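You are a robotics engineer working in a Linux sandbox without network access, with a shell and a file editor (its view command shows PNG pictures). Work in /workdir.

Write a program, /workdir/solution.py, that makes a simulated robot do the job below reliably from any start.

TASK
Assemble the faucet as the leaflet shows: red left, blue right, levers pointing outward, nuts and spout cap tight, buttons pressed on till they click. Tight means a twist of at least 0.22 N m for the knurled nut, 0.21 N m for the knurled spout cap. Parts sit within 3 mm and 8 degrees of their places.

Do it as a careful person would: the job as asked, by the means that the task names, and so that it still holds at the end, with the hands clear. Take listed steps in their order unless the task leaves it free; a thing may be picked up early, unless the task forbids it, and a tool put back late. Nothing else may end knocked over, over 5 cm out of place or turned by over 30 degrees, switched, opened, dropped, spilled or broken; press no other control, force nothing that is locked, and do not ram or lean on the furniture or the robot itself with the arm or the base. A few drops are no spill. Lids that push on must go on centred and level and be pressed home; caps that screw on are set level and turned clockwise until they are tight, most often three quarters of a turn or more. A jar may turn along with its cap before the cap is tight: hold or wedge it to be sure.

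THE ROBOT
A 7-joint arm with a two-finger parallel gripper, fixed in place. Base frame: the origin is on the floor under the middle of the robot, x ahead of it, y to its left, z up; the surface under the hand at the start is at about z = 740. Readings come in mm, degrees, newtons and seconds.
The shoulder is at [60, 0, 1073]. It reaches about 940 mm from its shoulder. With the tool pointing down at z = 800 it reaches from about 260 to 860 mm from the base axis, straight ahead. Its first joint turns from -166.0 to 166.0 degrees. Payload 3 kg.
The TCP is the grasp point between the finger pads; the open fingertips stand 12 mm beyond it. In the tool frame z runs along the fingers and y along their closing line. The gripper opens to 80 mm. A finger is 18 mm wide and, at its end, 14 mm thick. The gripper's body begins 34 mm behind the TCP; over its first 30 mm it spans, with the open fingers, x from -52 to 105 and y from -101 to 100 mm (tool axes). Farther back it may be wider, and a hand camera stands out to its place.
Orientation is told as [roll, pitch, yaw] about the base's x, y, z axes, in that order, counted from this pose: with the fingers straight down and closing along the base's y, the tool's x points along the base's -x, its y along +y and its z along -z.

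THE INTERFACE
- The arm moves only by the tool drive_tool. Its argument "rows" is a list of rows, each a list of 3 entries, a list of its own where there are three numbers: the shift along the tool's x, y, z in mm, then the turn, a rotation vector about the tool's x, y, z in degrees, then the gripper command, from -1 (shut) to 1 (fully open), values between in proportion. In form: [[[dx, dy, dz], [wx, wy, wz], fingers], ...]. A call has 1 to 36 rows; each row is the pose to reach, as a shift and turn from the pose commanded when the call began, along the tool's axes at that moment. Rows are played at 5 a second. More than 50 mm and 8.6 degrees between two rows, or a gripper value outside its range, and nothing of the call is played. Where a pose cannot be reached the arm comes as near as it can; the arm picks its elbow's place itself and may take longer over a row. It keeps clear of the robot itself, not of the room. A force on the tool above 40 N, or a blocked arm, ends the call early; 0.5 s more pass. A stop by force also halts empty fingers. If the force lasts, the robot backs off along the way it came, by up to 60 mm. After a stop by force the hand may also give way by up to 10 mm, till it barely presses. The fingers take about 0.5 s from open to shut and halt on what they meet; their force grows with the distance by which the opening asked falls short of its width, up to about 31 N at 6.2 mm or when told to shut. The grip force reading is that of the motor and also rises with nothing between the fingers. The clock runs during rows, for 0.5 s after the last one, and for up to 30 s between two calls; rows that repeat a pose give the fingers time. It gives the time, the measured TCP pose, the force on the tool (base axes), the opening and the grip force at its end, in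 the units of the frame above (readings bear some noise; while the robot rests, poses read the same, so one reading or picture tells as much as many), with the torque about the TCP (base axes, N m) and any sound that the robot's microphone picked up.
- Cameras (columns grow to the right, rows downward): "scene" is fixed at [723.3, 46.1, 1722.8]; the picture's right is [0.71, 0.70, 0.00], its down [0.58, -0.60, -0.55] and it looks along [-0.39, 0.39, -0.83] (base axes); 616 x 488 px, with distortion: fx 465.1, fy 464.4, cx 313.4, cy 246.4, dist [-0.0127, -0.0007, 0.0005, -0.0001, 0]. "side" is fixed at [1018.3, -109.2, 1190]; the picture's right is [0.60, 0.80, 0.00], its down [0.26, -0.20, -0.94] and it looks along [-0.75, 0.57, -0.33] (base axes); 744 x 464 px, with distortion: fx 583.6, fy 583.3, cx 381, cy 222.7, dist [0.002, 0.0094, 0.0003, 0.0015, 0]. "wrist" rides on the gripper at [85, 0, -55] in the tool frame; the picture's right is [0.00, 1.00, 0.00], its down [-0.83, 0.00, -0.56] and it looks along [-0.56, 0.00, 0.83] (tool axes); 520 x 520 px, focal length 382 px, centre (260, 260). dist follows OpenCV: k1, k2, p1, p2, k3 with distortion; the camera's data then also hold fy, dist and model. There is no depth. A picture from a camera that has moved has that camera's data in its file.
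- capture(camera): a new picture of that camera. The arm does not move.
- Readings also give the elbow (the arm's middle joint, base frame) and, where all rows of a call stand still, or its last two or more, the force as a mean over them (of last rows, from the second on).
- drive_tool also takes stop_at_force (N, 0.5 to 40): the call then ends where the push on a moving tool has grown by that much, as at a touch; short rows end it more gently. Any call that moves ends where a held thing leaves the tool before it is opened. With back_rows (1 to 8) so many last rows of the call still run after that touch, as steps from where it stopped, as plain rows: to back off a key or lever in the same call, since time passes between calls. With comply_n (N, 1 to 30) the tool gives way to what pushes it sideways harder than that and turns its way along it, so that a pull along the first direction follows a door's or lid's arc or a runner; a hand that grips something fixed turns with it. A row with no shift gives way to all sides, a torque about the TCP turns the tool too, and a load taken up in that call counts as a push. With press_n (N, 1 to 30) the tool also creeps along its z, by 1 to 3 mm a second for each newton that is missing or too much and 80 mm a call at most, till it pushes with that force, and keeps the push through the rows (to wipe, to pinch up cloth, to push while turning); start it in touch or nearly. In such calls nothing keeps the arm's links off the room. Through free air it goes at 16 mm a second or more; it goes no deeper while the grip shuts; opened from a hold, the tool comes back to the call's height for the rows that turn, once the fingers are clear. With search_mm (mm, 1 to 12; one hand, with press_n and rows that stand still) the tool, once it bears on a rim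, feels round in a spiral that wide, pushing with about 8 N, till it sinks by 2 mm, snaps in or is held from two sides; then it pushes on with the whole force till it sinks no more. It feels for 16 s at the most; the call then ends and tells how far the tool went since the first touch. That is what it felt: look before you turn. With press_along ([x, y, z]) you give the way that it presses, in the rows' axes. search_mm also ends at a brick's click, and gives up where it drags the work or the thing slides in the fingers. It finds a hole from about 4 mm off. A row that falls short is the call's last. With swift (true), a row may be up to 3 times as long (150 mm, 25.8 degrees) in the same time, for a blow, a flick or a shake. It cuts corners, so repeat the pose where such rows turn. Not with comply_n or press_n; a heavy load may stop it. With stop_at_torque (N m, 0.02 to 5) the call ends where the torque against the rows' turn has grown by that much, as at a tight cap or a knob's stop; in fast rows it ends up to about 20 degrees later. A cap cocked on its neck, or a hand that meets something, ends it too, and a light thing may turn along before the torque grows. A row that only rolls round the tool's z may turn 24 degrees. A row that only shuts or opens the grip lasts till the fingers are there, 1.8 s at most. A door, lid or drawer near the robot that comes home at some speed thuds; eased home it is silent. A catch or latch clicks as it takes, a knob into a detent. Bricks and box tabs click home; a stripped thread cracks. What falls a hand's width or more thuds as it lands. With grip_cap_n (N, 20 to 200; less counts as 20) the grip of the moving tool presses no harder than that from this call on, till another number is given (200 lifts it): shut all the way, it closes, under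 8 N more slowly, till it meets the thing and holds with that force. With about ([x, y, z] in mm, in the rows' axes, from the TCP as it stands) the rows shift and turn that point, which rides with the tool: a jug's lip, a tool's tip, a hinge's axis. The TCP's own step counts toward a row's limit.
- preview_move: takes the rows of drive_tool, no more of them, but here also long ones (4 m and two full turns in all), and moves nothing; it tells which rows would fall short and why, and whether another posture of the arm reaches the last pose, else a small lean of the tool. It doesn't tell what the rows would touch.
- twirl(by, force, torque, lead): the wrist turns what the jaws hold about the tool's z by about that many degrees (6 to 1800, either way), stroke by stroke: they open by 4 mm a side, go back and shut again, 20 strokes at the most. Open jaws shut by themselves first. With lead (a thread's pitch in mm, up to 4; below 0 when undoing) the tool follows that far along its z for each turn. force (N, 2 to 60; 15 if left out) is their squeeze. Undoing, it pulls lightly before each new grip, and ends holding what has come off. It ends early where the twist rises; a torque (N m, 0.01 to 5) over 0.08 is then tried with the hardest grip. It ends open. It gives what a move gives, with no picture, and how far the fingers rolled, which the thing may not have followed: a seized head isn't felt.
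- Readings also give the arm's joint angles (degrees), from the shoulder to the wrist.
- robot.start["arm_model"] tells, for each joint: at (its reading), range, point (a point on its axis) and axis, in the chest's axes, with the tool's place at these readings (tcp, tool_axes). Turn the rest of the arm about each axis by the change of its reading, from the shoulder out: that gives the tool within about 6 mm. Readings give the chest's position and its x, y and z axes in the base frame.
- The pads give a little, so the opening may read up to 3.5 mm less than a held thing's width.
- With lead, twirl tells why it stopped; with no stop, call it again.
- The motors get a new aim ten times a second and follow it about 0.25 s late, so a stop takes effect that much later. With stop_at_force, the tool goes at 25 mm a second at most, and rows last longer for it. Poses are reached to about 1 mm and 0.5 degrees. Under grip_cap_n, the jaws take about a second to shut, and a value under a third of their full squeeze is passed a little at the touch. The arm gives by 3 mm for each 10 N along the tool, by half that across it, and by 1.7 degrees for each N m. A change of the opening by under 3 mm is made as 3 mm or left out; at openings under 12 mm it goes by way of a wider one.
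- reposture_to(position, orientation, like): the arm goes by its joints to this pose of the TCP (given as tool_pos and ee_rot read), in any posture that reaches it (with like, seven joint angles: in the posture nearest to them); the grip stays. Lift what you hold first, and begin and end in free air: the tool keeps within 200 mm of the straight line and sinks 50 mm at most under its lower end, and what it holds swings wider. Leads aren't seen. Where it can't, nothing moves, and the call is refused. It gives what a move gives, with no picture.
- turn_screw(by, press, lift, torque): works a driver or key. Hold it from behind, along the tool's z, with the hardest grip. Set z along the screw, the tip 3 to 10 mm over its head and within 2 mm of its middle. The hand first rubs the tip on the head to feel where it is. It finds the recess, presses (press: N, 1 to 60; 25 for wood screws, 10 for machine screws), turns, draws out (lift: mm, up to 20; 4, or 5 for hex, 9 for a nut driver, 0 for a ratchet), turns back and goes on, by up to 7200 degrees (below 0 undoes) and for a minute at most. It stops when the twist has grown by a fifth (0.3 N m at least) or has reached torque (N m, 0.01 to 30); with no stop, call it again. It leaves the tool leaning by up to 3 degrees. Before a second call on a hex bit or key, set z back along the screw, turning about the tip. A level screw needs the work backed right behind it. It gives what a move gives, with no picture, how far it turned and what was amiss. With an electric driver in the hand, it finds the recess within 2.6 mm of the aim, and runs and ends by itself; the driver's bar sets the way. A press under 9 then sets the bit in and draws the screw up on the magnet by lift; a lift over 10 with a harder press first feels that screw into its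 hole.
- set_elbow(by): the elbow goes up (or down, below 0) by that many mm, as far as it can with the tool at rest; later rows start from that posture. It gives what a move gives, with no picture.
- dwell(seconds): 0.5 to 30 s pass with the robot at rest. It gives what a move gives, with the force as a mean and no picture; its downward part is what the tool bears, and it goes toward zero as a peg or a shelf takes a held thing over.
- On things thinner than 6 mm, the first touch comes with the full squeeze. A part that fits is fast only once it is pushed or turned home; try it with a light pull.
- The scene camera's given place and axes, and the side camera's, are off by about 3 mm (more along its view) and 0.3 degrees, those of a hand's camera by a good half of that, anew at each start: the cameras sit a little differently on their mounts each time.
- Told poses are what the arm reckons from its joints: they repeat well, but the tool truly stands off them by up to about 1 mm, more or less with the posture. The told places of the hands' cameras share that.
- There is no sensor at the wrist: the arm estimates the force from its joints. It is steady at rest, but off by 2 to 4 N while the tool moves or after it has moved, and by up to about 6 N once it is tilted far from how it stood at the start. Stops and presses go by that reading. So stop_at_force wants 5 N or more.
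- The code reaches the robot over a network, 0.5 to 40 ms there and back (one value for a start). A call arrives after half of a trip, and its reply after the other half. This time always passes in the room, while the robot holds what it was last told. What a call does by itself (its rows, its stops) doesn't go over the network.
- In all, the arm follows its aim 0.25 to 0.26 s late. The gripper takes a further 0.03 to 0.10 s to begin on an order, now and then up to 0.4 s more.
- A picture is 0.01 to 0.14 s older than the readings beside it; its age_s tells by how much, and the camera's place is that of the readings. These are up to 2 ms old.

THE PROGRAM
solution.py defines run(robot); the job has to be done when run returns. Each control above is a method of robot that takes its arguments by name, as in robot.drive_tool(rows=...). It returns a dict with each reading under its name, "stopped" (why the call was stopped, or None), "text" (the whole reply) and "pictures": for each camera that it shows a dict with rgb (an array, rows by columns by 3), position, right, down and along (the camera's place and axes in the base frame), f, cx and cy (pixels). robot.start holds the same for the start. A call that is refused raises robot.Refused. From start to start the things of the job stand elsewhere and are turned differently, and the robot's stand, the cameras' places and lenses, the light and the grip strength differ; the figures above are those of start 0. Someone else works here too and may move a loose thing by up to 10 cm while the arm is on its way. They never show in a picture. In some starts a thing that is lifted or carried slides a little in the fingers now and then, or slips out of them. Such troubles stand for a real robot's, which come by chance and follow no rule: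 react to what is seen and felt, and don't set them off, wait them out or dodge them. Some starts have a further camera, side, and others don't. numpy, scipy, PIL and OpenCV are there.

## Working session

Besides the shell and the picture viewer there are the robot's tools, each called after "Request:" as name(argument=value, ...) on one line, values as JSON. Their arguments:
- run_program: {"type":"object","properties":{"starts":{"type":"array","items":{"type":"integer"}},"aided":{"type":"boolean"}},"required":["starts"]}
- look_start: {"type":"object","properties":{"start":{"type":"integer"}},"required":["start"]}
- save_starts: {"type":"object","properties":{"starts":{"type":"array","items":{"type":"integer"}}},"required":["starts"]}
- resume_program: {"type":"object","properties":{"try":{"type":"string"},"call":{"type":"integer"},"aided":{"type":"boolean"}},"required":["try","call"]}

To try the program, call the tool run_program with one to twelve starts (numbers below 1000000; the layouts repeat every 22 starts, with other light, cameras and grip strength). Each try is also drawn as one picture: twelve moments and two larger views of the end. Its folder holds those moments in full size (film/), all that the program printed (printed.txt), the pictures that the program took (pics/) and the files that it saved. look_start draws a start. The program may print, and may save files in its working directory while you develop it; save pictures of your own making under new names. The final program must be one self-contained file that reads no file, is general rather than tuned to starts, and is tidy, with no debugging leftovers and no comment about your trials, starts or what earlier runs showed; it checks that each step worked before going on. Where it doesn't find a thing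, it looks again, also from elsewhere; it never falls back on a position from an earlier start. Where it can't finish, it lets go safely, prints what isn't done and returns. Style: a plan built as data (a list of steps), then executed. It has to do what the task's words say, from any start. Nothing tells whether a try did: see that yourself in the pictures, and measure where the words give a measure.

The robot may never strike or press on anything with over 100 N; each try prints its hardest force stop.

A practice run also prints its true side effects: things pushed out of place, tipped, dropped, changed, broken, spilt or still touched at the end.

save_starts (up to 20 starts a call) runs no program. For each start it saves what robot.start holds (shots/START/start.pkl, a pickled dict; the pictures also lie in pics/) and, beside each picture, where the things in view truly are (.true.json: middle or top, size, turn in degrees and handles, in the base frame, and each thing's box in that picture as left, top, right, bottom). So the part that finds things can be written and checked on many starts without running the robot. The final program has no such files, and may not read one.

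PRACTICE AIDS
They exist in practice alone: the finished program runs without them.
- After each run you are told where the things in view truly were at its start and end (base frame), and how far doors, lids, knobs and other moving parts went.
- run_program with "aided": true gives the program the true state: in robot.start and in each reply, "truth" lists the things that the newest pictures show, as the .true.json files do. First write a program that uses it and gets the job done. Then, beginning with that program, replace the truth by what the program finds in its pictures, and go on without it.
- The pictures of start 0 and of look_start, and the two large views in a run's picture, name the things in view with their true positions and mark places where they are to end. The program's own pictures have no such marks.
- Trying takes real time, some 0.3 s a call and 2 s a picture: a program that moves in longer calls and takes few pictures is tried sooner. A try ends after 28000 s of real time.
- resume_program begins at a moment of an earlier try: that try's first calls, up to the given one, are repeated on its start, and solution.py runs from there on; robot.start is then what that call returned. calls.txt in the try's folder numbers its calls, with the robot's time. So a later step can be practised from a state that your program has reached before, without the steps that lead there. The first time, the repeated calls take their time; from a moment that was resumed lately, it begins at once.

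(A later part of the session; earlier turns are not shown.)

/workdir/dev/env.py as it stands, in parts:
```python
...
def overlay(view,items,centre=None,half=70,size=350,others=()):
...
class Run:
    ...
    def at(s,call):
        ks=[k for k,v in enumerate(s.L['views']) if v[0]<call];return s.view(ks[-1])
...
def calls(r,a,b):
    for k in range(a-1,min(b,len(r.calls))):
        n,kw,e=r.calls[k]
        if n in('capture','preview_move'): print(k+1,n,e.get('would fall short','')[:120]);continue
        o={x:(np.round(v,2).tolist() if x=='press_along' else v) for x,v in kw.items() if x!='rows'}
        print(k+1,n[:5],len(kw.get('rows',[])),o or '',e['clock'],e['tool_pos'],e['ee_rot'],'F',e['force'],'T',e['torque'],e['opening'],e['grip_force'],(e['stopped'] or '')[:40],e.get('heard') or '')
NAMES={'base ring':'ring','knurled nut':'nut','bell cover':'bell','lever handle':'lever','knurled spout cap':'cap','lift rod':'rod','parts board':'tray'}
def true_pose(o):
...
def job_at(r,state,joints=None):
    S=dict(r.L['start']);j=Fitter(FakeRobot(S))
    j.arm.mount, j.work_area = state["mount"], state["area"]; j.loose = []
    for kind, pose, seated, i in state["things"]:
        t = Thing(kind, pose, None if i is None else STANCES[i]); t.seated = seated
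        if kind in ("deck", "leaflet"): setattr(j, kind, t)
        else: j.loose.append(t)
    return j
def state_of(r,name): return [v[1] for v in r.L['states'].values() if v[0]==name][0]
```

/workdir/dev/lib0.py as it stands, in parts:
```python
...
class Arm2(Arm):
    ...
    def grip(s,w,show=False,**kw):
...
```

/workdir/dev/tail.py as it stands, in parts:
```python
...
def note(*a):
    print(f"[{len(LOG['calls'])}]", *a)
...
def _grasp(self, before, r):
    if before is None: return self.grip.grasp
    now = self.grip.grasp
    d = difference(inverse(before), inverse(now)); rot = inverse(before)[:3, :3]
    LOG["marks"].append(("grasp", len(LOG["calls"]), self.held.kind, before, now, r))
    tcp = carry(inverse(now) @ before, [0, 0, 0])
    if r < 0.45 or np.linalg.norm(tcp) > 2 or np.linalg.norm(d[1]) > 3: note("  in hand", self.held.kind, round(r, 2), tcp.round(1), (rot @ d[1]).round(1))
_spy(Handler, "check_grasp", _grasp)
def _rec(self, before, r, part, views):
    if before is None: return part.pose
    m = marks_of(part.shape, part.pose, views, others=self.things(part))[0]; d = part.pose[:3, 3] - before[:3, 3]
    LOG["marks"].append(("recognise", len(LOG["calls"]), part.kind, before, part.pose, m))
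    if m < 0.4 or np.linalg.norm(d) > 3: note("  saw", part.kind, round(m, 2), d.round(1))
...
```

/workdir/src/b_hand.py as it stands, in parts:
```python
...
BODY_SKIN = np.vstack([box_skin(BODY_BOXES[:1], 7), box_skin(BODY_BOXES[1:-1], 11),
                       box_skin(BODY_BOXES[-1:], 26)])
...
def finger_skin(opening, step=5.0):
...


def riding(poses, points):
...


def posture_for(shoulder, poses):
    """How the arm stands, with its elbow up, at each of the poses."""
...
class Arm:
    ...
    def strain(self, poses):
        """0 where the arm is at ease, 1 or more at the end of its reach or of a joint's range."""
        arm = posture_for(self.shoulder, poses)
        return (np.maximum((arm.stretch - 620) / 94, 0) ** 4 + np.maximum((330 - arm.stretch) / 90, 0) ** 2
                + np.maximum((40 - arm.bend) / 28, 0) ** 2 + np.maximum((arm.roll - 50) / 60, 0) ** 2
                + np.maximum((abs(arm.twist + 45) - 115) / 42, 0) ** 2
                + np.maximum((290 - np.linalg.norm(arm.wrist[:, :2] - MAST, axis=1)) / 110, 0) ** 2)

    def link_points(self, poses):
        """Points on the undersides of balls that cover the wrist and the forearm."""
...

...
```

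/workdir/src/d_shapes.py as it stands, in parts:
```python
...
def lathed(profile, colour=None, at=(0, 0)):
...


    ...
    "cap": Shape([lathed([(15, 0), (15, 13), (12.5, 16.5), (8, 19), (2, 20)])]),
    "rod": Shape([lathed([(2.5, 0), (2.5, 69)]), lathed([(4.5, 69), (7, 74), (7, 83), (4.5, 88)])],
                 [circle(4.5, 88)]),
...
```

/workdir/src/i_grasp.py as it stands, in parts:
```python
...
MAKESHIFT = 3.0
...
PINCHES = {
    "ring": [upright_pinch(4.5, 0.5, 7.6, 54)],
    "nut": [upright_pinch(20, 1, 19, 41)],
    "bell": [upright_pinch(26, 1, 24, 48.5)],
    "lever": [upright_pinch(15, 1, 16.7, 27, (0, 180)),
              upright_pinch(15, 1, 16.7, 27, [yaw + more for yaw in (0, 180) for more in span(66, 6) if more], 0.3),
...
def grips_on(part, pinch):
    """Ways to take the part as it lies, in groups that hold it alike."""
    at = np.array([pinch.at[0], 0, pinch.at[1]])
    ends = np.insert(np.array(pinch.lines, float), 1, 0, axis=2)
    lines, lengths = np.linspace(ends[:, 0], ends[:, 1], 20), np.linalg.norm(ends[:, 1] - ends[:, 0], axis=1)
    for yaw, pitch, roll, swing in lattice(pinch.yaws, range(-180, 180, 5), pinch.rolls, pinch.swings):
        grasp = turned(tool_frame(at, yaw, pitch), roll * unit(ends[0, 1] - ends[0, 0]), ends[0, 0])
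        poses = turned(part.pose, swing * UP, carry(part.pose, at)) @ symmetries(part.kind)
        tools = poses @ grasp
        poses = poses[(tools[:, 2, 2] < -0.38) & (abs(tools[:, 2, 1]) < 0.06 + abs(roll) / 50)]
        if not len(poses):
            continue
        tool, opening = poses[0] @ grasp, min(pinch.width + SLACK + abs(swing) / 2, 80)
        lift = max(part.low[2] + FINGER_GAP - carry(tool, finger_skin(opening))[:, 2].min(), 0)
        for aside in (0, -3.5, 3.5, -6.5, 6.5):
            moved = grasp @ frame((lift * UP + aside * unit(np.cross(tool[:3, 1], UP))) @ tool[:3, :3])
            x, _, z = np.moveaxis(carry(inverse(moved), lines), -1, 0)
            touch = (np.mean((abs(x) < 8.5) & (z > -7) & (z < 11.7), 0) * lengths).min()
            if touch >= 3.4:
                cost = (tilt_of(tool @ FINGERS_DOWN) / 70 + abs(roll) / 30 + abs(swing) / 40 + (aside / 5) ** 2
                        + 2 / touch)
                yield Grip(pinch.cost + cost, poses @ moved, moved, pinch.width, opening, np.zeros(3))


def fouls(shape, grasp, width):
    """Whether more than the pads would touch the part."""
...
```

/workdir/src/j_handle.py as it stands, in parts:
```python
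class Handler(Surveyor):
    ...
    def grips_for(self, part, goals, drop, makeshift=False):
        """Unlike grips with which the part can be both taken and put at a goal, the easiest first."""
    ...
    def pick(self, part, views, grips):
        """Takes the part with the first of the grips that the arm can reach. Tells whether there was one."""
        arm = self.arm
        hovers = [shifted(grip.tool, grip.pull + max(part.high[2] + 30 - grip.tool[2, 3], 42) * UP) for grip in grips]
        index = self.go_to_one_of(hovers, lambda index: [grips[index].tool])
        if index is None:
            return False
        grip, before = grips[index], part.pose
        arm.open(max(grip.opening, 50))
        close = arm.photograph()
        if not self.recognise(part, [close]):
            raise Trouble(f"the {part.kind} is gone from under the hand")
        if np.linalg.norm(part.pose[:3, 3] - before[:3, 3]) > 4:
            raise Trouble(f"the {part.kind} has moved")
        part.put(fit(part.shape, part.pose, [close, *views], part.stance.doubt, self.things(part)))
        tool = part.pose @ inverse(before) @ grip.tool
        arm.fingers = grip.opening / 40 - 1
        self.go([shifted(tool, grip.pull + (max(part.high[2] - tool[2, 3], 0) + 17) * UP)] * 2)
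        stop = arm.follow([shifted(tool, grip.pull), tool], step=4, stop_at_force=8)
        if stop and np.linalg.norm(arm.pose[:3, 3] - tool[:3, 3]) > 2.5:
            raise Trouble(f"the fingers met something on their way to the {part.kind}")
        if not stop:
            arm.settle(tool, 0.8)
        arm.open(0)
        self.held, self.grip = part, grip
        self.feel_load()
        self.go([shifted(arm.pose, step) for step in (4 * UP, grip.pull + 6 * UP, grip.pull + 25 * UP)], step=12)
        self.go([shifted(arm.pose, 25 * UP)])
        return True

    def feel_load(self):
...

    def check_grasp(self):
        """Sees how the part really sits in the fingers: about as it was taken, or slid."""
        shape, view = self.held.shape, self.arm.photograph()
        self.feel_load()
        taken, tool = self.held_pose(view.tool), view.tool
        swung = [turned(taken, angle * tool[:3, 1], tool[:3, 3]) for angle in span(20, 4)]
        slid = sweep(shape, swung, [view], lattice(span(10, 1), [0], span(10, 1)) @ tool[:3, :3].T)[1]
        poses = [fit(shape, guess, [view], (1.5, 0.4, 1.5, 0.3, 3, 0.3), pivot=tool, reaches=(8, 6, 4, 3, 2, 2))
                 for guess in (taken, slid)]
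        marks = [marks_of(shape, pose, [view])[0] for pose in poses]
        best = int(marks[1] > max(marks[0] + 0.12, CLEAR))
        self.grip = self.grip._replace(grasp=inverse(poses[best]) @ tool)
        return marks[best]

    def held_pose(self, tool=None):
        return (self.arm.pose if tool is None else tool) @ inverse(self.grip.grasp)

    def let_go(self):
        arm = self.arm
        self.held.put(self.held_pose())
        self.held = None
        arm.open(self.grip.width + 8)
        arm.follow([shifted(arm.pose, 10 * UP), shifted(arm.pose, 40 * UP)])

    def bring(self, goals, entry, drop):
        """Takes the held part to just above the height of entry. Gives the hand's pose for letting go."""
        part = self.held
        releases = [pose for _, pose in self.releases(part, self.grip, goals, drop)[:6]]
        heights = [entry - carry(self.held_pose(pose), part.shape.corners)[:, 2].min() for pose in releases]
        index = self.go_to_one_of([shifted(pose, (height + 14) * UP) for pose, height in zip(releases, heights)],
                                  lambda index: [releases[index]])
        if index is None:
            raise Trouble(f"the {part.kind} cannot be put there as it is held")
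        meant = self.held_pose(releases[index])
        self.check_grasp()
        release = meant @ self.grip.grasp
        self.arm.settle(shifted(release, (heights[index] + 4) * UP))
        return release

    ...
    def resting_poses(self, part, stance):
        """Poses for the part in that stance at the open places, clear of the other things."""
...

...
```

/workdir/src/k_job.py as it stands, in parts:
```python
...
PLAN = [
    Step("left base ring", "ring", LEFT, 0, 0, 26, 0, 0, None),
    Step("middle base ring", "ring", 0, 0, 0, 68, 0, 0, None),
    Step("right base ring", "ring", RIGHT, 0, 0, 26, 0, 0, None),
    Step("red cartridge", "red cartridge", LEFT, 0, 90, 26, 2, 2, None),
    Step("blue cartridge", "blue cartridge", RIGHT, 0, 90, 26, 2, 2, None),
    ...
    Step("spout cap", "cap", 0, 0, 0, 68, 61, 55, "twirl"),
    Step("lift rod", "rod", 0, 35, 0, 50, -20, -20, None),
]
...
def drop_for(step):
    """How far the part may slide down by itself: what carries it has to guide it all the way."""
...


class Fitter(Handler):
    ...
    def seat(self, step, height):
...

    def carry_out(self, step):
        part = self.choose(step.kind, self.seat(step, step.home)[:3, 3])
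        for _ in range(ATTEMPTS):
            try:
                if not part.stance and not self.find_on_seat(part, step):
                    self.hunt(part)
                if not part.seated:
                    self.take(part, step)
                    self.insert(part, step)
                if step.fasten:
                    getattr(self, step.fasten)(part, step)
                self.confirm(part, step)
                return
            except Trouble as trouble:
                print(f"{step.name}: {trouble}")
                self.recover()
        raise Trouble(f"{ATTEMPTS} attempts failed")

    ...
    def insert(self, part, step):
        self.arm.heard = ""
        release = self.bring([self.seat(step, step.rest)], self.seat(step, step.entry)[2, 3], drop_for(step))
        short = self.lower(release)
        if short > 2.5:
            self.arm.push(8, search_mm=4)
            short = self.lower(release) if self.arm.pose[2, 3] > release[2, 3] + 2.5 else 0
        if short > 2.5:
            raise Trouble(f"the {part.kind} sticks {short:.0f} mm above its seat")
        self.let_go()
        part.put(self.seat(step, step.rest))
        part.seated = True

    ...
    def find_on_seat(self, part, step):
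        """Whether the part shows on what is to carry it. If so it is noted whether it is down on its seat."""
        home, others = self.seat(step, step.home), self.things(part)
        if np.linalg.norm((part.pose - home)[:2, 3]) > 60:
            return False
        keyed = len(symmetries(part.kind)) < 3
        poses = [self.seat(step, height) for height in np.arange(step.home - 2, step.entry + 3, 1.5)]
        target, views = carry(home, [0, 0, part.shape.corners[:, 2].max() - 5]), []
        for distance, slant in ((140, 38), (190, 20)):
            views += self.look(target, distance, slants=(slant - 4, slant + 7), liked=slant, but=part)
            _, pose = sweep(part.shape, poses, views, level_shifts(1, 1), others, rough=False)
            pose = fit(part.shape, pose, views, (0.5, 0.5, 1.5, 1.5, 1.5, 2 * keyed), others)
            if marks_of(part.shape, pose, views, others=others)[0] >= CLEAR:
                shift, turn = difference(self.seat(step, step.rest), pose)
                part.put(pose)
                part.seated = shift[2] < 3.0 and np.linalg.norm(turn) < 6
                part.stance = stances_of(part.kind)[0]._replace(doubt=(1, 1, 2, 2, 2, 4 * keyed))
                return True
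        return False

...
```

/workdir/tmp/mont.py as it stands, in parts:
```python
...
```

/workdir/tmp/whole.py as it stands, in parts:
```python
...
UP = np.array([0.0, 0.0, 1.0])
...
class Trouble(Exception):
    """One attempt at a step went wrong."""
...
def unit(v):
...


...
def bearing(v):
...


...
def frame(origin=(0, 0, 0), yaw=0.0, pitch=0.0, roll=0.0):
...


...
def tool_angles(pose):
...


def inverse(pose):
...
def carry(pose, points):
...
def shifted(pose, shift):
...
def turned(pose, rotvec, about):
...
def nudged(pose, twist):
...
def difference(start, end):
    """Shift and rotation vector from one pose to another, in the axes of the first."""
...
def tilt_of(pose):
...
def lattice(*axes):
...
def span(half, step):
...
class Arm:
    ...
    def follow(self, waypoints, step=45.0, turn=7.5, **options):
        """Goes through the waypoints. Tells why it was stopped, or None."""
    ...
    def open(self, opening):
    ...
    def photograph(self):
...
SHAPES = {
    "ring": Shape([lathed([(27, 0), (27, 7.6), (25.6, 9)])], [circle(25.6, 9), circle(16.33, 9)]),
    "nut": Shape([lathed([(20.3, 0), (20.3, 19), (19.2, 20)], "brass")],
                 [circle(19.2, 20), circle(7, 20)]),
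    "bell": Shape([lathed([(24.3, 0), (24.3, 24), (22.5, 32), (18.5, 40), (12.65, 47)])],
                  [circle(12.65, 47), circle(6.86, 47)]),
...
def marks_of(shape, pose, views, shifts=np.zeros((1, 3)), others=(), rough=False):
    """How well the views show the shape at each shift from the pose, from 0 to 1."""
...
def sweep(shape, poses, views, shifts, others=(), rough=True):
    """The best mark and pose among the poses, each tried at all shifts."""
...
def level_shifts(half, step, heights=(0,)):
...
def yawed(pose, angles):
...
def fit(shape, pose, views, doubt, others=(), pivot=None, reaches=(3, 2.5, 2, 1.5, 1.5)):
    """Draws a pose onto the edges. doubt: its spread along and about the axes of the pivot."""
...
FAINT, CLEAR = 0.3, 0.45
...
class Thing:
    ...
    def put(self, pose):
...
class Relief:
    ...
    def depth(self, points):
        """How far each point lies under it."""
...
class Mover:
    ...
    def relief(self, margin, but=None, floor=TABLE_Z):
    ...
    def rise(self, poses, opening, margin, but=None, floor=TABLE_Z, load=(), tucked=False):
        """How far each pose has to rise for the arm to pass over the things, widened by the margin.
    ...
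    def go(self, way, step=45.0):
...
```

View /workdir/tmp/a.png

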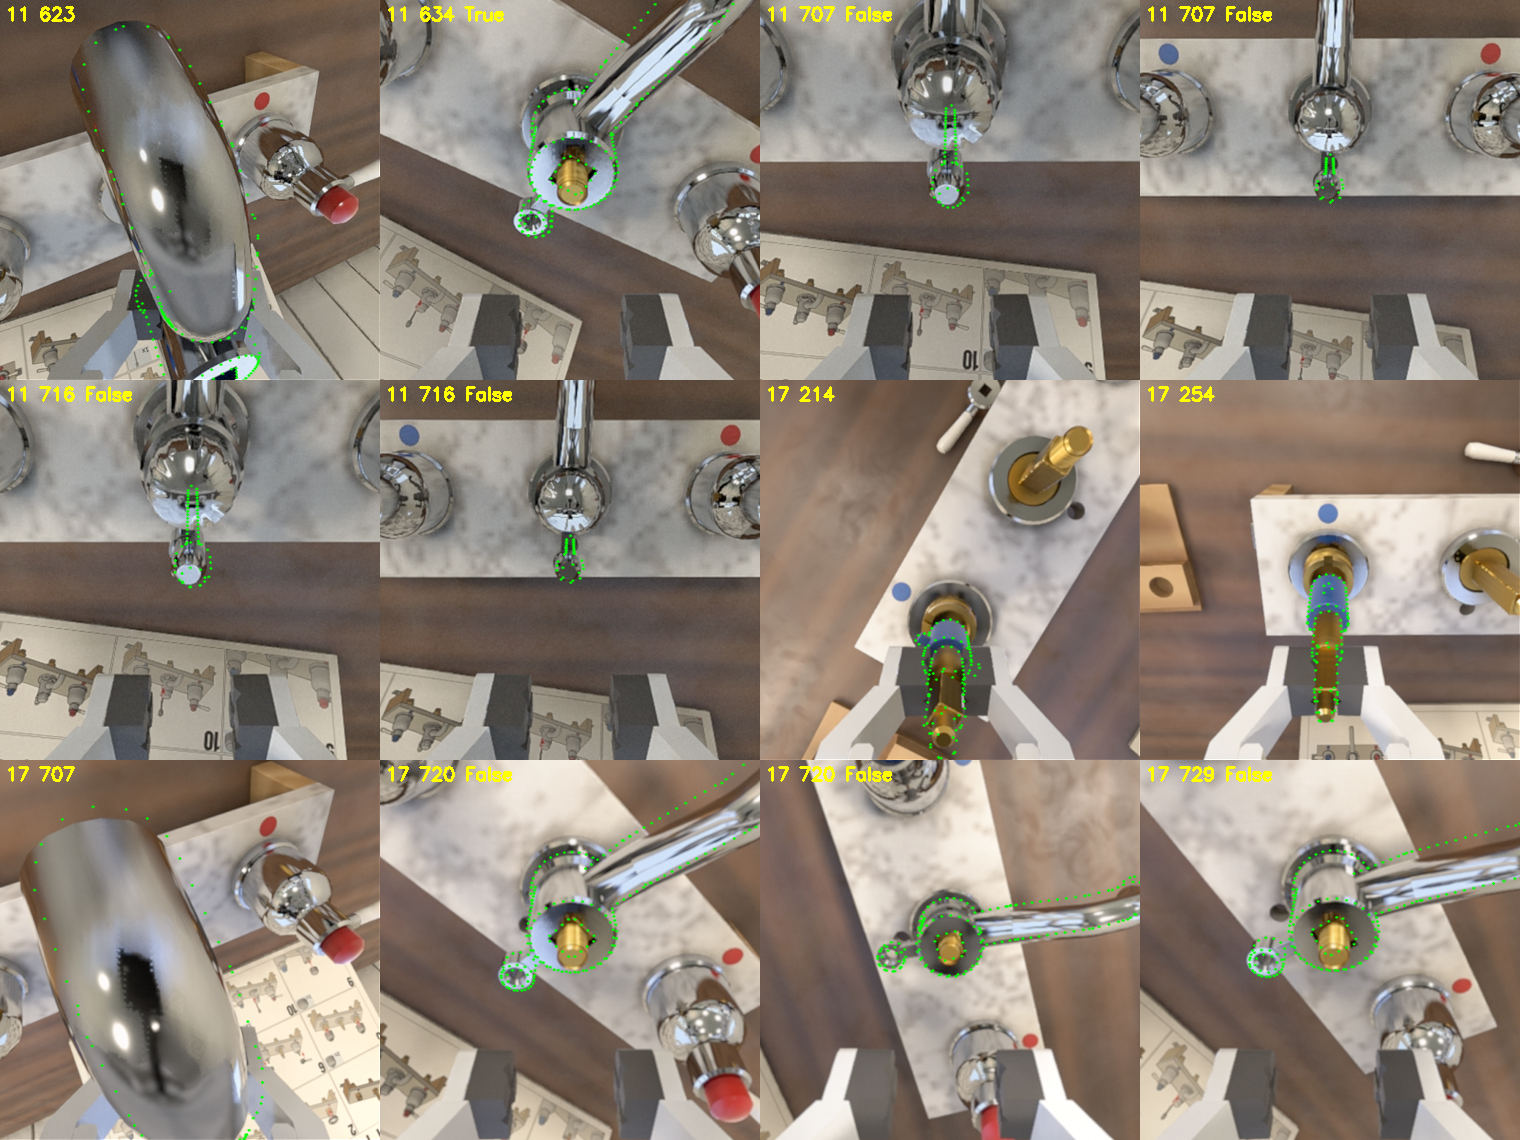

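```bash
cd /workdir/dev; cat > t_grasp.py <<'E'
from env import *
def cases(names):
    for name in names:
        r=Run(name)
        for m in r.L['marks']:
            if m[0]=='grasp':
                v=r.at(m[1]);S=SHAPES[m[2]];c=carry(v.tool@inverse(m[3]),S.middle)
                os=[o for o in v.truth or [] if NAMES.get(o['name'],o['name'])==m[2] and np.linalg.norm(np.array(o['centre'])-c)<25]
                if os: yield name,m,v,os[0]
ALL=['013_start1','014_start2','014_start5','014_start20','016_start0','016_start12','016_start14','017_start11','017_start14','017_start16','017_start17']
if __name__=='__main__':
  E=[]
  for name,m,v,o in cases(ALL):
    S=SHAPES[m[2]];h=unit(np.cross(v.tool[:3,1],UP));h*=np.sign(h@v.tool[:3,0]);A=np.array([h,v.tool[:3,1],UP])
    e0=A@(o['centre']-carry(v.tool@inverse(m[3]),S.middle));e1=A@(o['centre']-carry(v.tool@inverse(m[4]),S.middle))
    E.append((*e0,*e1))
    if np.linalg.norm(e0)>2 or o['tilt']>1: print(name,m[1],m[2],'pitch',tool_angles(m[3]).round()[1],'true-nominal',e0.round(1),'true-fit',e1.round(1),'tilt',o['tilt'])
  E=np.array(E);print(len(E),np.median(E,0),1.48*np.median(abs(E-np.median(E,0)),0))
E
OMP_NUM_THREADS=1 python3 t_grasp.py
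```

```text
016_start12 236 blue cartridge pitch 70.0 true-nominal [ 1.3 -0.3 -0.8] true-fit [ 0.4 -0.1 -1. ] tilt 4
017_start11 188 red cartridge pitch 15.0 true-nominal [-1.3 -0.5 -1.7] true-fit [-1.4 -0.1 -1.1] tilt 1
017_start17 185 red cartridge pitch 5.0 true-nominal [ 0.3  1.1 -0.2] true-fit [1.7 1.  1.2] tilt 2
017_start17 214 blue cartridge pitch 30.0 true-nominal [-0.3  0.3 -5.1] true-fit [-1.2  0.3 -4.7] tilt 1
017_start17 225 blue cartridge pitch 30.0 true-nominal [-0.6  0.4 -3.8] true-fit [-0.6  0.3 -3. ] tilt 1
017_start17 254 blue cartridge pitch 10.0 true-nominal [-0.3  0.9 -2. ] true-fit [4.2 0.8 5.1] tilt 1
118 [-0.01 -0.01 -0.2   0.12  0.02  0.04] [0.52 0.46 0.6  0.64 0.43 0.86]
```

```bash
cd /workdir; python3 - <<'E'
s=open('src/j_handle.py').read()
a=s.index("    def check_grasp(self):");b=s.index("    def held_pose(")
s=s[:a]+'''    def check_grasp(self):
        """Sees whether the part has slid down or swung round in the fingers."""
        view = self.arm.photograph()
        self.feel_load()
        self.grip = self.grip._replace(grasp=grasp_in(view, self.held.shape, self.grip.grasp))

'''+s[b:]
s=s.replace('''        arm.open(self.grip.width + 8)
        arm.follow([shifted(arm.pose, 10 * UP), shifted(arm.pose, 40 * UP)])
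''','''        arm.open(self.grip.width + 8)
        arm.follow([backed(arm.pose, 10), backed(arm.pose, 28), shifted(backed(arm.pose, 28), 12 * UP)])
''')
s=s.replace('''        self.go([shifted(tool, grip.pull + (max(part.high[2] - tool[2, 3], 0) + 17) * UP)] * 2)
''','''        self.go([shifted(backed(tool, max(part.high[2] - tool[2, 3], 0) + 17), grip.pull)] * 2)
''')
s=s.replace('''        self.held, self.grip = part, grip
        self.feel_load()
''','''        shift, turn = difference(tool, arm.pose)
        self.held = part
        self.grip = grip._replace(grasp=nudged(grip.grasp, np.append(shift, turn) * [1, 0, 1, 0, 1, 0]))
        self.feel_load()
''')
s=s.replace("(heights[index] + 4) * UP","(heights[index] + 7) * UP").replace("(height + 14) * UP","(height + 17) * UP")
open('src/j_handle.py','w').write(s)
s=open('src/i_grasp.py').read()
s+='''

def backed(tool, length):
    """The pose so much higher up that the pads stay in their planes."""
    return shifted(tool, length * unit(UP - tool[2, 1] * tool[:3, 1]))


def grasp_in(view, shape, grasp):
    """The grasp that the view shows, if that clearly differs from the one expected."""
    tool, down = view.tool, backed(view.tool, -1)[:3, 3] - view.tool[:3, 3]
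    taken, pivot = tool @ inverse(grasp), tool.copy()
    pivot[:3, :3] = np.column_stack([np.cross(tool[:3, 1], down), tool[:3, 1], down])
    expected = best = marks_of(shape, fit(shape, taken, [view], (0.03, 0.3, 0.05, 0.1, 0.2, 0.1), pivot=pivot), [view])[0]
    for angles in ([0], span(24, 3)):
        swung = [turned(taken, angle * tool[:3, 1], tool[:3, 3]) for angle in angles]
        pose = sweep(shape, swung, [view], np.outer(np.arange(-2, 14, 0.5), down))[1]
        pose = fit(shape, pose, [view], (0.03, 0.3, 0.5, 0.1, 0.2 if len(angles) == 1 else 1, 0.1), pivot=pivot)
        mark = marks_of(shape, pose, [view])[0]
        if mark > max(best + 0.1, 0.4):
            best, grasp = mark, inverse(pose) @ tool
    return grasp
'''
s=s.replace("expected = best =","best =")
open('src/i_grasp.py','w').write(s)
s=open('src/k_job.py').read()
s=s.replace('''        if short > 2.5:
            raise Trouble(f"the {part.kind} sticks {short:.0f} mm above its seat")
        self.let_go()
        part.put(self.seat(step, step.rest))
        part.seated = True
''','''        if short > min(10, step.entry - step.rest - 2):
            raise Trouble(f"the {part.kind} sticks {short:.0f} mm above its seat")
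        self.let_go()
        part.put(self.seat(step, step.rest))
        part.seated, part.stance = short <= 2.5, None
        if not (part.seated or self.find_on_seat(part, step) and part.seated):
            raise Trouble(f"the {part.kind} has not gone down onto its seat")
''')
s=s.replace("if not part.stance and not self.find_on_seat(part, step):","if not (part.seated or part.stance or self.find_on_seat(part, step)):")
s=s.replace('"rod", 0, 35, 0, 50, -20, -20, None','"rod", 0, 35, 0, 50, -21, -21, None')
s=s.replace('''        poses = [self.seat(step, height) for height in np.arange(step.home - 2, step.entry + 3, 1.5)]
''','''        poses = [pose for height in np.arange(step.home - 2, step.entry + 3, 1.5)
                 for pose in yawed(self.seat(step, height), span(3 * keyed, 3))]
''')
s=s.replace("for distance, slant in ((140, 38), (190, 20)):","for distance, slant, turns in ((140, 38, span(179, 15)), (150, 30, span(30, 15)), (150, 30, 180 + span(30, 15))):")
s=s.replace("slants=(slant - 4, slant + 7), liked=slant, but=part)","slants=(slant - 4, slant + 7), liked=slant,\n                               yaws=bearing(self.deck.pose[:3, 0]) + turns, but=part)")
s=s.replace("level_shifts(1, 1), others, rough=False)","level_shifts(2, 1), others, rough=False)")
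s=s.replace("[0] >= CLEAR:\n                shift, turn = difference(self.seat","[0] >= 0.4:\n                shift, turn = difference(self.seat")
open('src/k_job.py','w').write(s)
s=open('src/d_shapes.py').read()
s=s.replace("lathed([(4.5, 69), (7, 74), (7, 83), (4.5, 88)])],","lathed([(4.5, 69), (7, 74), (7, 83), (4.5, 88)])],")
open('src/d_shapes.py','w').write(s)
s=open('dev/tail.py').read()
s=s.replace('''    if r < 0.45 or np.linalg.norm(tcp) > 2 or np.linalg.norm(d[1]) > 3: note("  in hand", self.held.kind, round(r, 2), tcp''','''    if np.linalg.norm(tcp) > 1 or np.linalg.norm(d[1]) > 1.5: note("  in hand", self.held.kind, tcp''')
open('dev/tail.py','w').write(s)
E
grep -n -A2 '"rod": Shape' src/d_shapes.py
cd dev; cat > q.py <<'E'
from t_grasp import *
for name,m,v,o in cases(ALL):
    S=SHAPES[m[2]];h=unit(np.cross(v.tool[:3,1],UP));h*=np.sign(h@v.tool[:3,0]);A=np.array([h,v.tool[:3,1],UP])
    g=grasp_in(v,S,m[3])
    e0=A@(o['centre']-carry(v.tool@inverse(m[3]),S.middle));e1=A@(o['centre']-carry(v.tool@inverse(g),S.middle))
    if np.linalg.norm(e0)>2 or g is not m[3]: print(name,m[1],m[2],'true-nominal',e0.round(1),'true-fit',e1.round(1),'tilt',o['tilt'],tilt_of(v.tool@inverse(g)).round(1))
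for name,step,kind in (('017_start14',PLAN[13],'spout'),('017_start16',PLAN[9],'lever')):
    r=Run(name);j=job_at(r,state_of(r,step.name));D=inverse(j.deck.pose)
    m=[m for m in r.L['marks'] if m[0]=='recognise'][-1]
    t=min([t for t in j.loose if t.kind==kind],key=lambda t:np.linalg.norm(t.pose-m[4]));t.put(m[4])
    print(name,t.pose[:3,3],angles(t.pose),(D@t.pose)[:3,3],angles(D@t.pose),'leaflet',(D@j.leaflet.pose)[:3,3],angles(D@j.leaflet.pose))
    print([(x.kind,x.pose[:3,3].round(),angles(x.pose)[0].round()) for x in j.loose if not x.seated])
    print([(round(x.cost,1),tool_angles(x.tool).round()) for x in j.grips_for(t,[j.seat(step,step.rest)],drop_for(step))])
    goals=j.resting_poses(t,t.stance);print(len(goals),[(round(x.cost,1),tool_angles(x.tool).round()) for x in j.grips_for(t,goals[:16],2.0,True)])
    print([(round(min([g.cost for g in j.grips_for(Thing(kind,p),[j.seat(step,step.rest)],drop_for(step))],default=99),1)) for p in goals[:16]])
    calls(r,len(r.calls)-3,len(r.calls))
E
OMP_NUM_THREADS=1 python3 q.py | sed 's/np.float64//g;s/array//g' | cut -c1-330
```

```text
161:    "rod": Shape([lathed([(2.5, 0), (2.5, 69)]), lathed([(4.5, 69), (7, 74), (7, 83), (4.5, 88)])],
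162-                 [circle(4.5, 88)]),
163-    "spout": Shape([SPOUT_HUB, lathed([(20.5, 0), (20.5, 4)]), lathed([(7.5, 30.5), (7.5, 40.5)], at=(-35, 0)),
013_start1 110 ring true-nominal [-0.8  0.2 -1.5] true-fit [-0.8  0.1 -0.3] tilt 0 0.1
013_start1 177 ring true-nominal [-0.2 -0.   0.2] true-fit [-0.1  0.1 -0.6] tilt 1 0.3
013_start1 750 bell true-nominal [-1.  -0.2 -1.5] true-fit [-1.  -0.4 -0.6] tilt 0 0.1
014_start5 511 nut true-nominal [-0.   0.6  0.8] true-fit [-0.1  0.3 -0.1] tilt 0 0.1
014_start20 425 nut true-nominal [-0.  -0.5 -0.5] true-fit [-0.  -0.4 -1. ] tilt 0 0.3
016_start0 139 ring true-nominal [-0.1  0.3 -1.1] true-fit [0.4 0.4 0.2] tilt 0 2.6
016_start0 193 red cartridge true-nominal [-0.1 -0.1 -0.4] true-fit [ 0.2 -0.4 -1. ] tilt 0 0.6
016_start12 617 red button true-nominal [-0.  -0.4 -1.3] true-fit [-0.  -0.5  0.9] tilt 0 0.2
016_start12 658 blue button true-nominal [-0.6 -0.3  0.3] true-fit [-0.6 -0.5 -0.9] tilt 1 0.3
016_start14 103 ring true-nominal [-0.1 -0.  -1.6] true-fit [-0.1  0.  -0.9] tilt 0 0.2
016_start14 132 ring true-nominal [-0.5  0.4  0.1] true-fit [-0.5  0.3 -0.6] tilt 0 0.2
016_start14 186 red cartridge true-nominal [-1.3 -0.2 -0.8] true-fit [ 0.1 -0.3 -0.5] tilt 1 3.3
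017_start11 188 red cartridge true-nominal [-1.3 -0.5 -1.7] true-fit [-1.3 -0.5 -1.7] tilt 1 0.2
017_start11 546 red button true-nominal [-0.1 -0.  -1.4] true-fit [-0.1  0.1 -0. ] tilt 0 0.0
017_start14 572 lever true-nominal [1.  0.3 0.6] true-fit [1.1 0.4 2. ] tilt 1 0.9
017_start17 214 blue cartridge true-nominal [-0.3  0.3 -5.1] true-fit [-0.2  0.4 -0.5] tilt 1 0.2
017_start17 225 blue cartridge true-nominal [-0.6  0.4 -3.8] true-fit [-0.6  0.4 -3.8] tilt 1 0.2
017_start17 254 blue cartridge true-nominal [-0.3  0.9 -2. ] true-fit [-0.3  0.9 -2. ] tilt 1 0.3
017_start17 283 nut true-nominal [0.4 0.7 0.6] true-fit [0.4 0.7 2.4] tilt 0 0.2
017_start17 576 lever true-nominal [-0.2 -0.7  0. ] true-fit [-0.5 -0.5  1.7] tilt 0 2.8
017_start17 605 lever true-nominal [-0.   1.  -0.6] true-fit [-0.3  1.   0.5] tilt 0 2.6
017_start17 636 red button true-nominal [ 0.7 -0.3  0.7] true-fit [ 1.7 -0.2  3.5] tilt 0 6.0
017_start14 [750.57 286.33 740.48] [-96.69  12.73  -0.92] [278.51  97.97 -71.25] [-51.77  12.73  -0.92] leaflet [  4.51 199.12 -71.74] [3.69 0.   0.  ]
[('spout', ([751., 286., 740.]), (-97.0)), ('cap', ([541., 177., 740.]), (0.0)), ('tray', ([653., 191., 740.]), (-22.0)), ('rod', ([654., 192., 746.]), (-0.0))]
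[]
24 []
[(1.8), (1.2), (1.7), (1.8), (2.2), (2.1), (2.2), (2.3), (1.3), (1.2), (1.7), (1.8), (2.3), (2.2), (2.2), (2.3)]
755 drive 6  1183.4 [747.9, 246.6, 851.2] [-0.2, 10.2, 74.9] F [-1.6, -0.3, 2.0] T [-0.02, -0.25, -0.19] 0.0 22.8  
756 dwell 0 {'seconds': 0.5} 1184.5 [747.6, 246.6, 849.8] [-0.1, 10.2, 74.9] F [-1.8, -0.5, 1.2] T [0.09, -0.24, 0.01] 0.0 23.2  
757 capture 
758 drive 2  1207.4 [747.5, 247.0, 890.2] [-0.1, 10.2, 74.9] F [-2.1, -0.2, 1.0] T [-0.06, -0.36, -0.02] 0.0 23.6  
017_start16 [624.13 460.72 740.1 ] [-1.76  0.    0.  ] [ 15.47  82.26 -71.99] [43.27  0.    0.  ] leaflet [ -3.12 171.68 -72.1 ] [-3.04  0.    0.  ]
[('red button', ([540., 126., 740.]), (0.0)), ('blue button', ([655., 250., 740.]), (0.0)), ('spout', ([788.,  36., 745.]), (79.0)), ('lever', ([624., 461., 740.]), (-2.0)), ('lever', ([421., 696., 740.]), (-61.0)), ('cap', ([647.,  95., 740.]), (0.0)), ('tray', ([795., 222., 740.]), (-64.0)), ('rod', ([797., 221., 746.]), (-0.0
[]
24 [((11.8), ([43., 15., -0.])), ((12.8), ([28., 15., -0.]))]
[(0.4), (0.3), (0.3), (0.4), (0.5), (0.4), (0.5), (0.5), (1.1), (0.4), (1.1), (1.8), (1.1), (0.5), (1.5), (1.6)]
649 preview_move row 17, 18, 19, 20 (row 17: the arm is stretched; short by 26.0 mm and 1.0 degrees; no clear posture reaches the last po
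650 preview_move row 17, 18, 19, 20 (row 17: the arm is stretched; short by 23.0 mm and 1.0 degrees; no clear posture reaches the last po
651 preview_move row 17, 18, 19, 20 (row 17: the arm is stretched; short by 21.0 mm and 1.0 degrees; no clear posture reaches the last po
652 drive 2  1068.2 [427.0, 277.7, 1163.4] [0.0, -0.1, 37.3] F [-1.8, 1.4, 0.9] T [-0.06, -0.26, -0.11] 56.1 0.1  
```

```bash
cd /workdir; python3 - <<'E'
s=open('src/i_grasp.py').read()
s=s.replace('''        for aside in (0, -3.5, 3.5, -6.5, 6.5):
            moved = grasp @ frame((lift * UP + aside''','''        for aside, higher in lattice((0, -3.5, 3.5, -6.5, 6.5), (0, 4, 7.5)[:3 if pinch.cost >= MAKESHIFT else 1]):
            moved = grasp @ frame(((lift + higher) * UP + aside''')
s=s.replace("+ 2 / touch)","+ higher / 8 + 2 / touch)")
s=s.replace('''    for angles in ([0], span(24, 3)):''','''    for angles, better in (([0], 0.1), ([angle for angle in span(24, 3) if abs(angle) > 3], 0.2)):''')
s=s.replace("if mark > max(best + 0.1, 0.4):","if mark > max(best + better, 0.4):")
open('src/i_grasp.py','w').write(s)
s=open('src/b_hand.py').read()
s=s.replace("np.maximum((arm.stretch - 620) / 94, 0) ** 4 +","np.maximum((arm.stretch - 620) / 94, 0) ** 4 + np.maximum(arm.stretch - 714, 0) / 5\n                +")
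open('src/b_hand.py','w').write(s)
E
cd dev; cat > q.py <<'E'
from env import *
for name,step,kind in (('017_start14',PLAN[13],'spout'),('017_start16',PLAN[9],'lever')):
    r=Run(name);j=job_at(r,state_of(r,step.name));D=inverse(j.deck.pose)
    m=[m for m in r.L['marks'] if m[0]=='recognise'][-1]
    t=min([t for t in j.loose if t.kind==kind],key=lambda t:np.linalg.norm(t.pose-m[4]));t.put(m[4])
    goals=j.resting_poses(t,t.stance);t0=time.time()
    print(len(goals),[(round(x.cost,1),tool_angles(D@x.tool).round(),(D@x.tool)[:3,3].round(),x.pull.round(),posture_for(j.arm.shoulder,shifted(x.tool,x.pull)[None]).stretch) for x in j.grips_for(t,goals[:16],2.0,True)],time.time()-t0)
    if kind=='spout':
        gs=list(grips_on(t,PINCHES[kind][0]));print(len(gs))
        for g in sorted(gs,key=lambda g:g.cost+3*j.arm.strain(g.tool)[0])[:6]:
            P=g.tool;rel=j.relief(3,t);F=riding(P,finger_skin(32))[0]
            print(round(g.cost,1),tool_angles(P[0]).round(),P[0][:3,3].round(),j.arm.strain(P),j.rise(P,g.opening,3,t),rel.depth(F).max(),rel.depth(riding(P,BODY_SKIN)).max(),j.relief(22,t).depth(j.arm.link_points(P)).max(),fouls(t.shape,g.grasp,g.width))
        v=r.at(m[1]);print([o for o in v.truth if o['name'] in('spout','lift rod')])
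        cv2.imwrite('../tmp/a.png',overlay(v,[(SHAPES['spout'],m[4])],None,260,520))
E
OMP_NUM_THREADS=1 python3 q.py | sed 's/np.float64//g;s/array//g' | cut -c1-430
```

```text
24 [] 0.7393593788146973
1310
0.2 [83. -3.  1.] [747. 249. 764.] [0.01] [6.51] 6.512555811547259 -39.428802795639285 -51.214114190153396 False
0.2 [84.  2.  1.] [747. 249. 764.] [0.02] [6.37] 6.3679058041593635 -40.164937989102555 -48.33203821881193 False
0.2 [83. -8.  1.] [747. 249. 764.] [0.] [7.2] 7.1988825175187685 -37.33021719423925 -54.97855724349802 False
0.3 [ 83. -13.   1.] [747. 249. 764.] [0.] [7.79] 7.785509102911874 -34.9929856198122 -74.69331103812306 False
0.4 [ 83. -18.   1.] [747. 249. 764.] [0.] [8.27] 8.267970985197053 -12.882978655068541 -71.854515126916 False
0.2 [84.  7.  1.] [747. 249. 764.] [0.05] [7.14] 7.139263497929846 -38.50616150372241 -45.38545006376114 False
[{'name': 'spout', 'centre': [746.0, 241.0, 767.0], 'size': [41.0, 159.0, 64.0], 'yaw': -6.0, 'tilt': 14, 'foot_top_z': [716.0, 818.0]}, {'name': 'lift rod', 'centre': [654.0, 192.0, 790.0], 'size': [14.0, 14.0, 88.0], 'yaw': -23.0, 'tilt': 2, 'foot_top_z': [746.0, 834.0]}]
24 [((9.4), ([88., 10., -0.]), ([ 48., 110., -53.]), ([11., 10., -0.]), ([729.65])), ((9.7), ([73., 10., -0.]), ([ 47., 110., -53.]), ([13.,  7., -0.]), ([729.39]))] 6.887235641479492
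```

View /workdir/tmp/a.png

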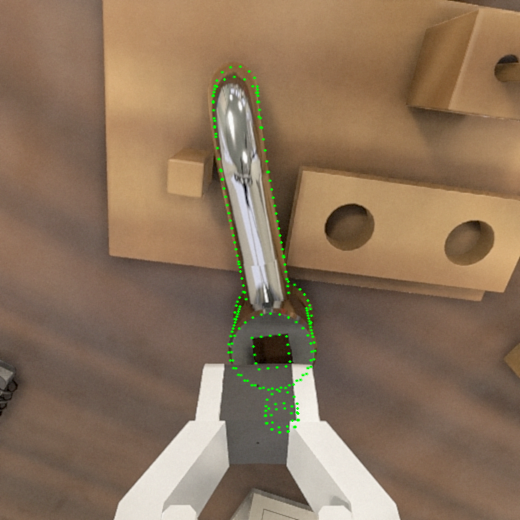

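```bash
cd /workdir; ls; ls dev dev/src 2>/dev/null; wc -l src/*.py dev/*.py 2>/dev/null; cat dev/build.py
```

```text
dev
pics
runs
shots
solution.py
src
start0
tmp
dev:
build.py
efit.py
env.py
lib0.py
meas.py
q.py
t_detect.py
t_feas.py
t_feas2.py
t_grasp.py
tail.py
truth.py
x_job.py
x_nut.py
x_survey.py
   116 src/a_base.py
   186 src/b_hand.py
   107 src/c_view.py
   184 src/d_shapes.py
   121 src/e_match.py
   109 src/e_parts.py
    71 src/f_room.py
   123 src/g_move.py
   107 src/h_survey.py
    90 src/i_grasp.py
   169 src/j_handle.py
   225 src/k_job.py
     4 dev/build.py
    33 dev/efit.py
    74 dev/env.py
    74 dev/lib0.py
    60 dev/meas.py
    14 dev/q.py
    23 dev/t_detect.py
    19 dev/t_feas.py
    26 dev/t_feas2.py
    18 dev/t_grasp.py
    86 dev/tail.py
     8 dev/truth.py
    11 dev/x_job.py
    29 dev/x_nut.py
     8 dev/x_survey.py
  2095 total
import glob,sys
parts=[open(f).read().strip('\n') for f in sorted(glob.glob('/workdir/src/*.py'))]
for f in sys.argv[1:]: parts.append(open(f'/workdir/dev/{f}.py').read().strip('\n'))
open('/workdir/solution.py','w').write('\n\n\n'.join(parts)+'\n')
```

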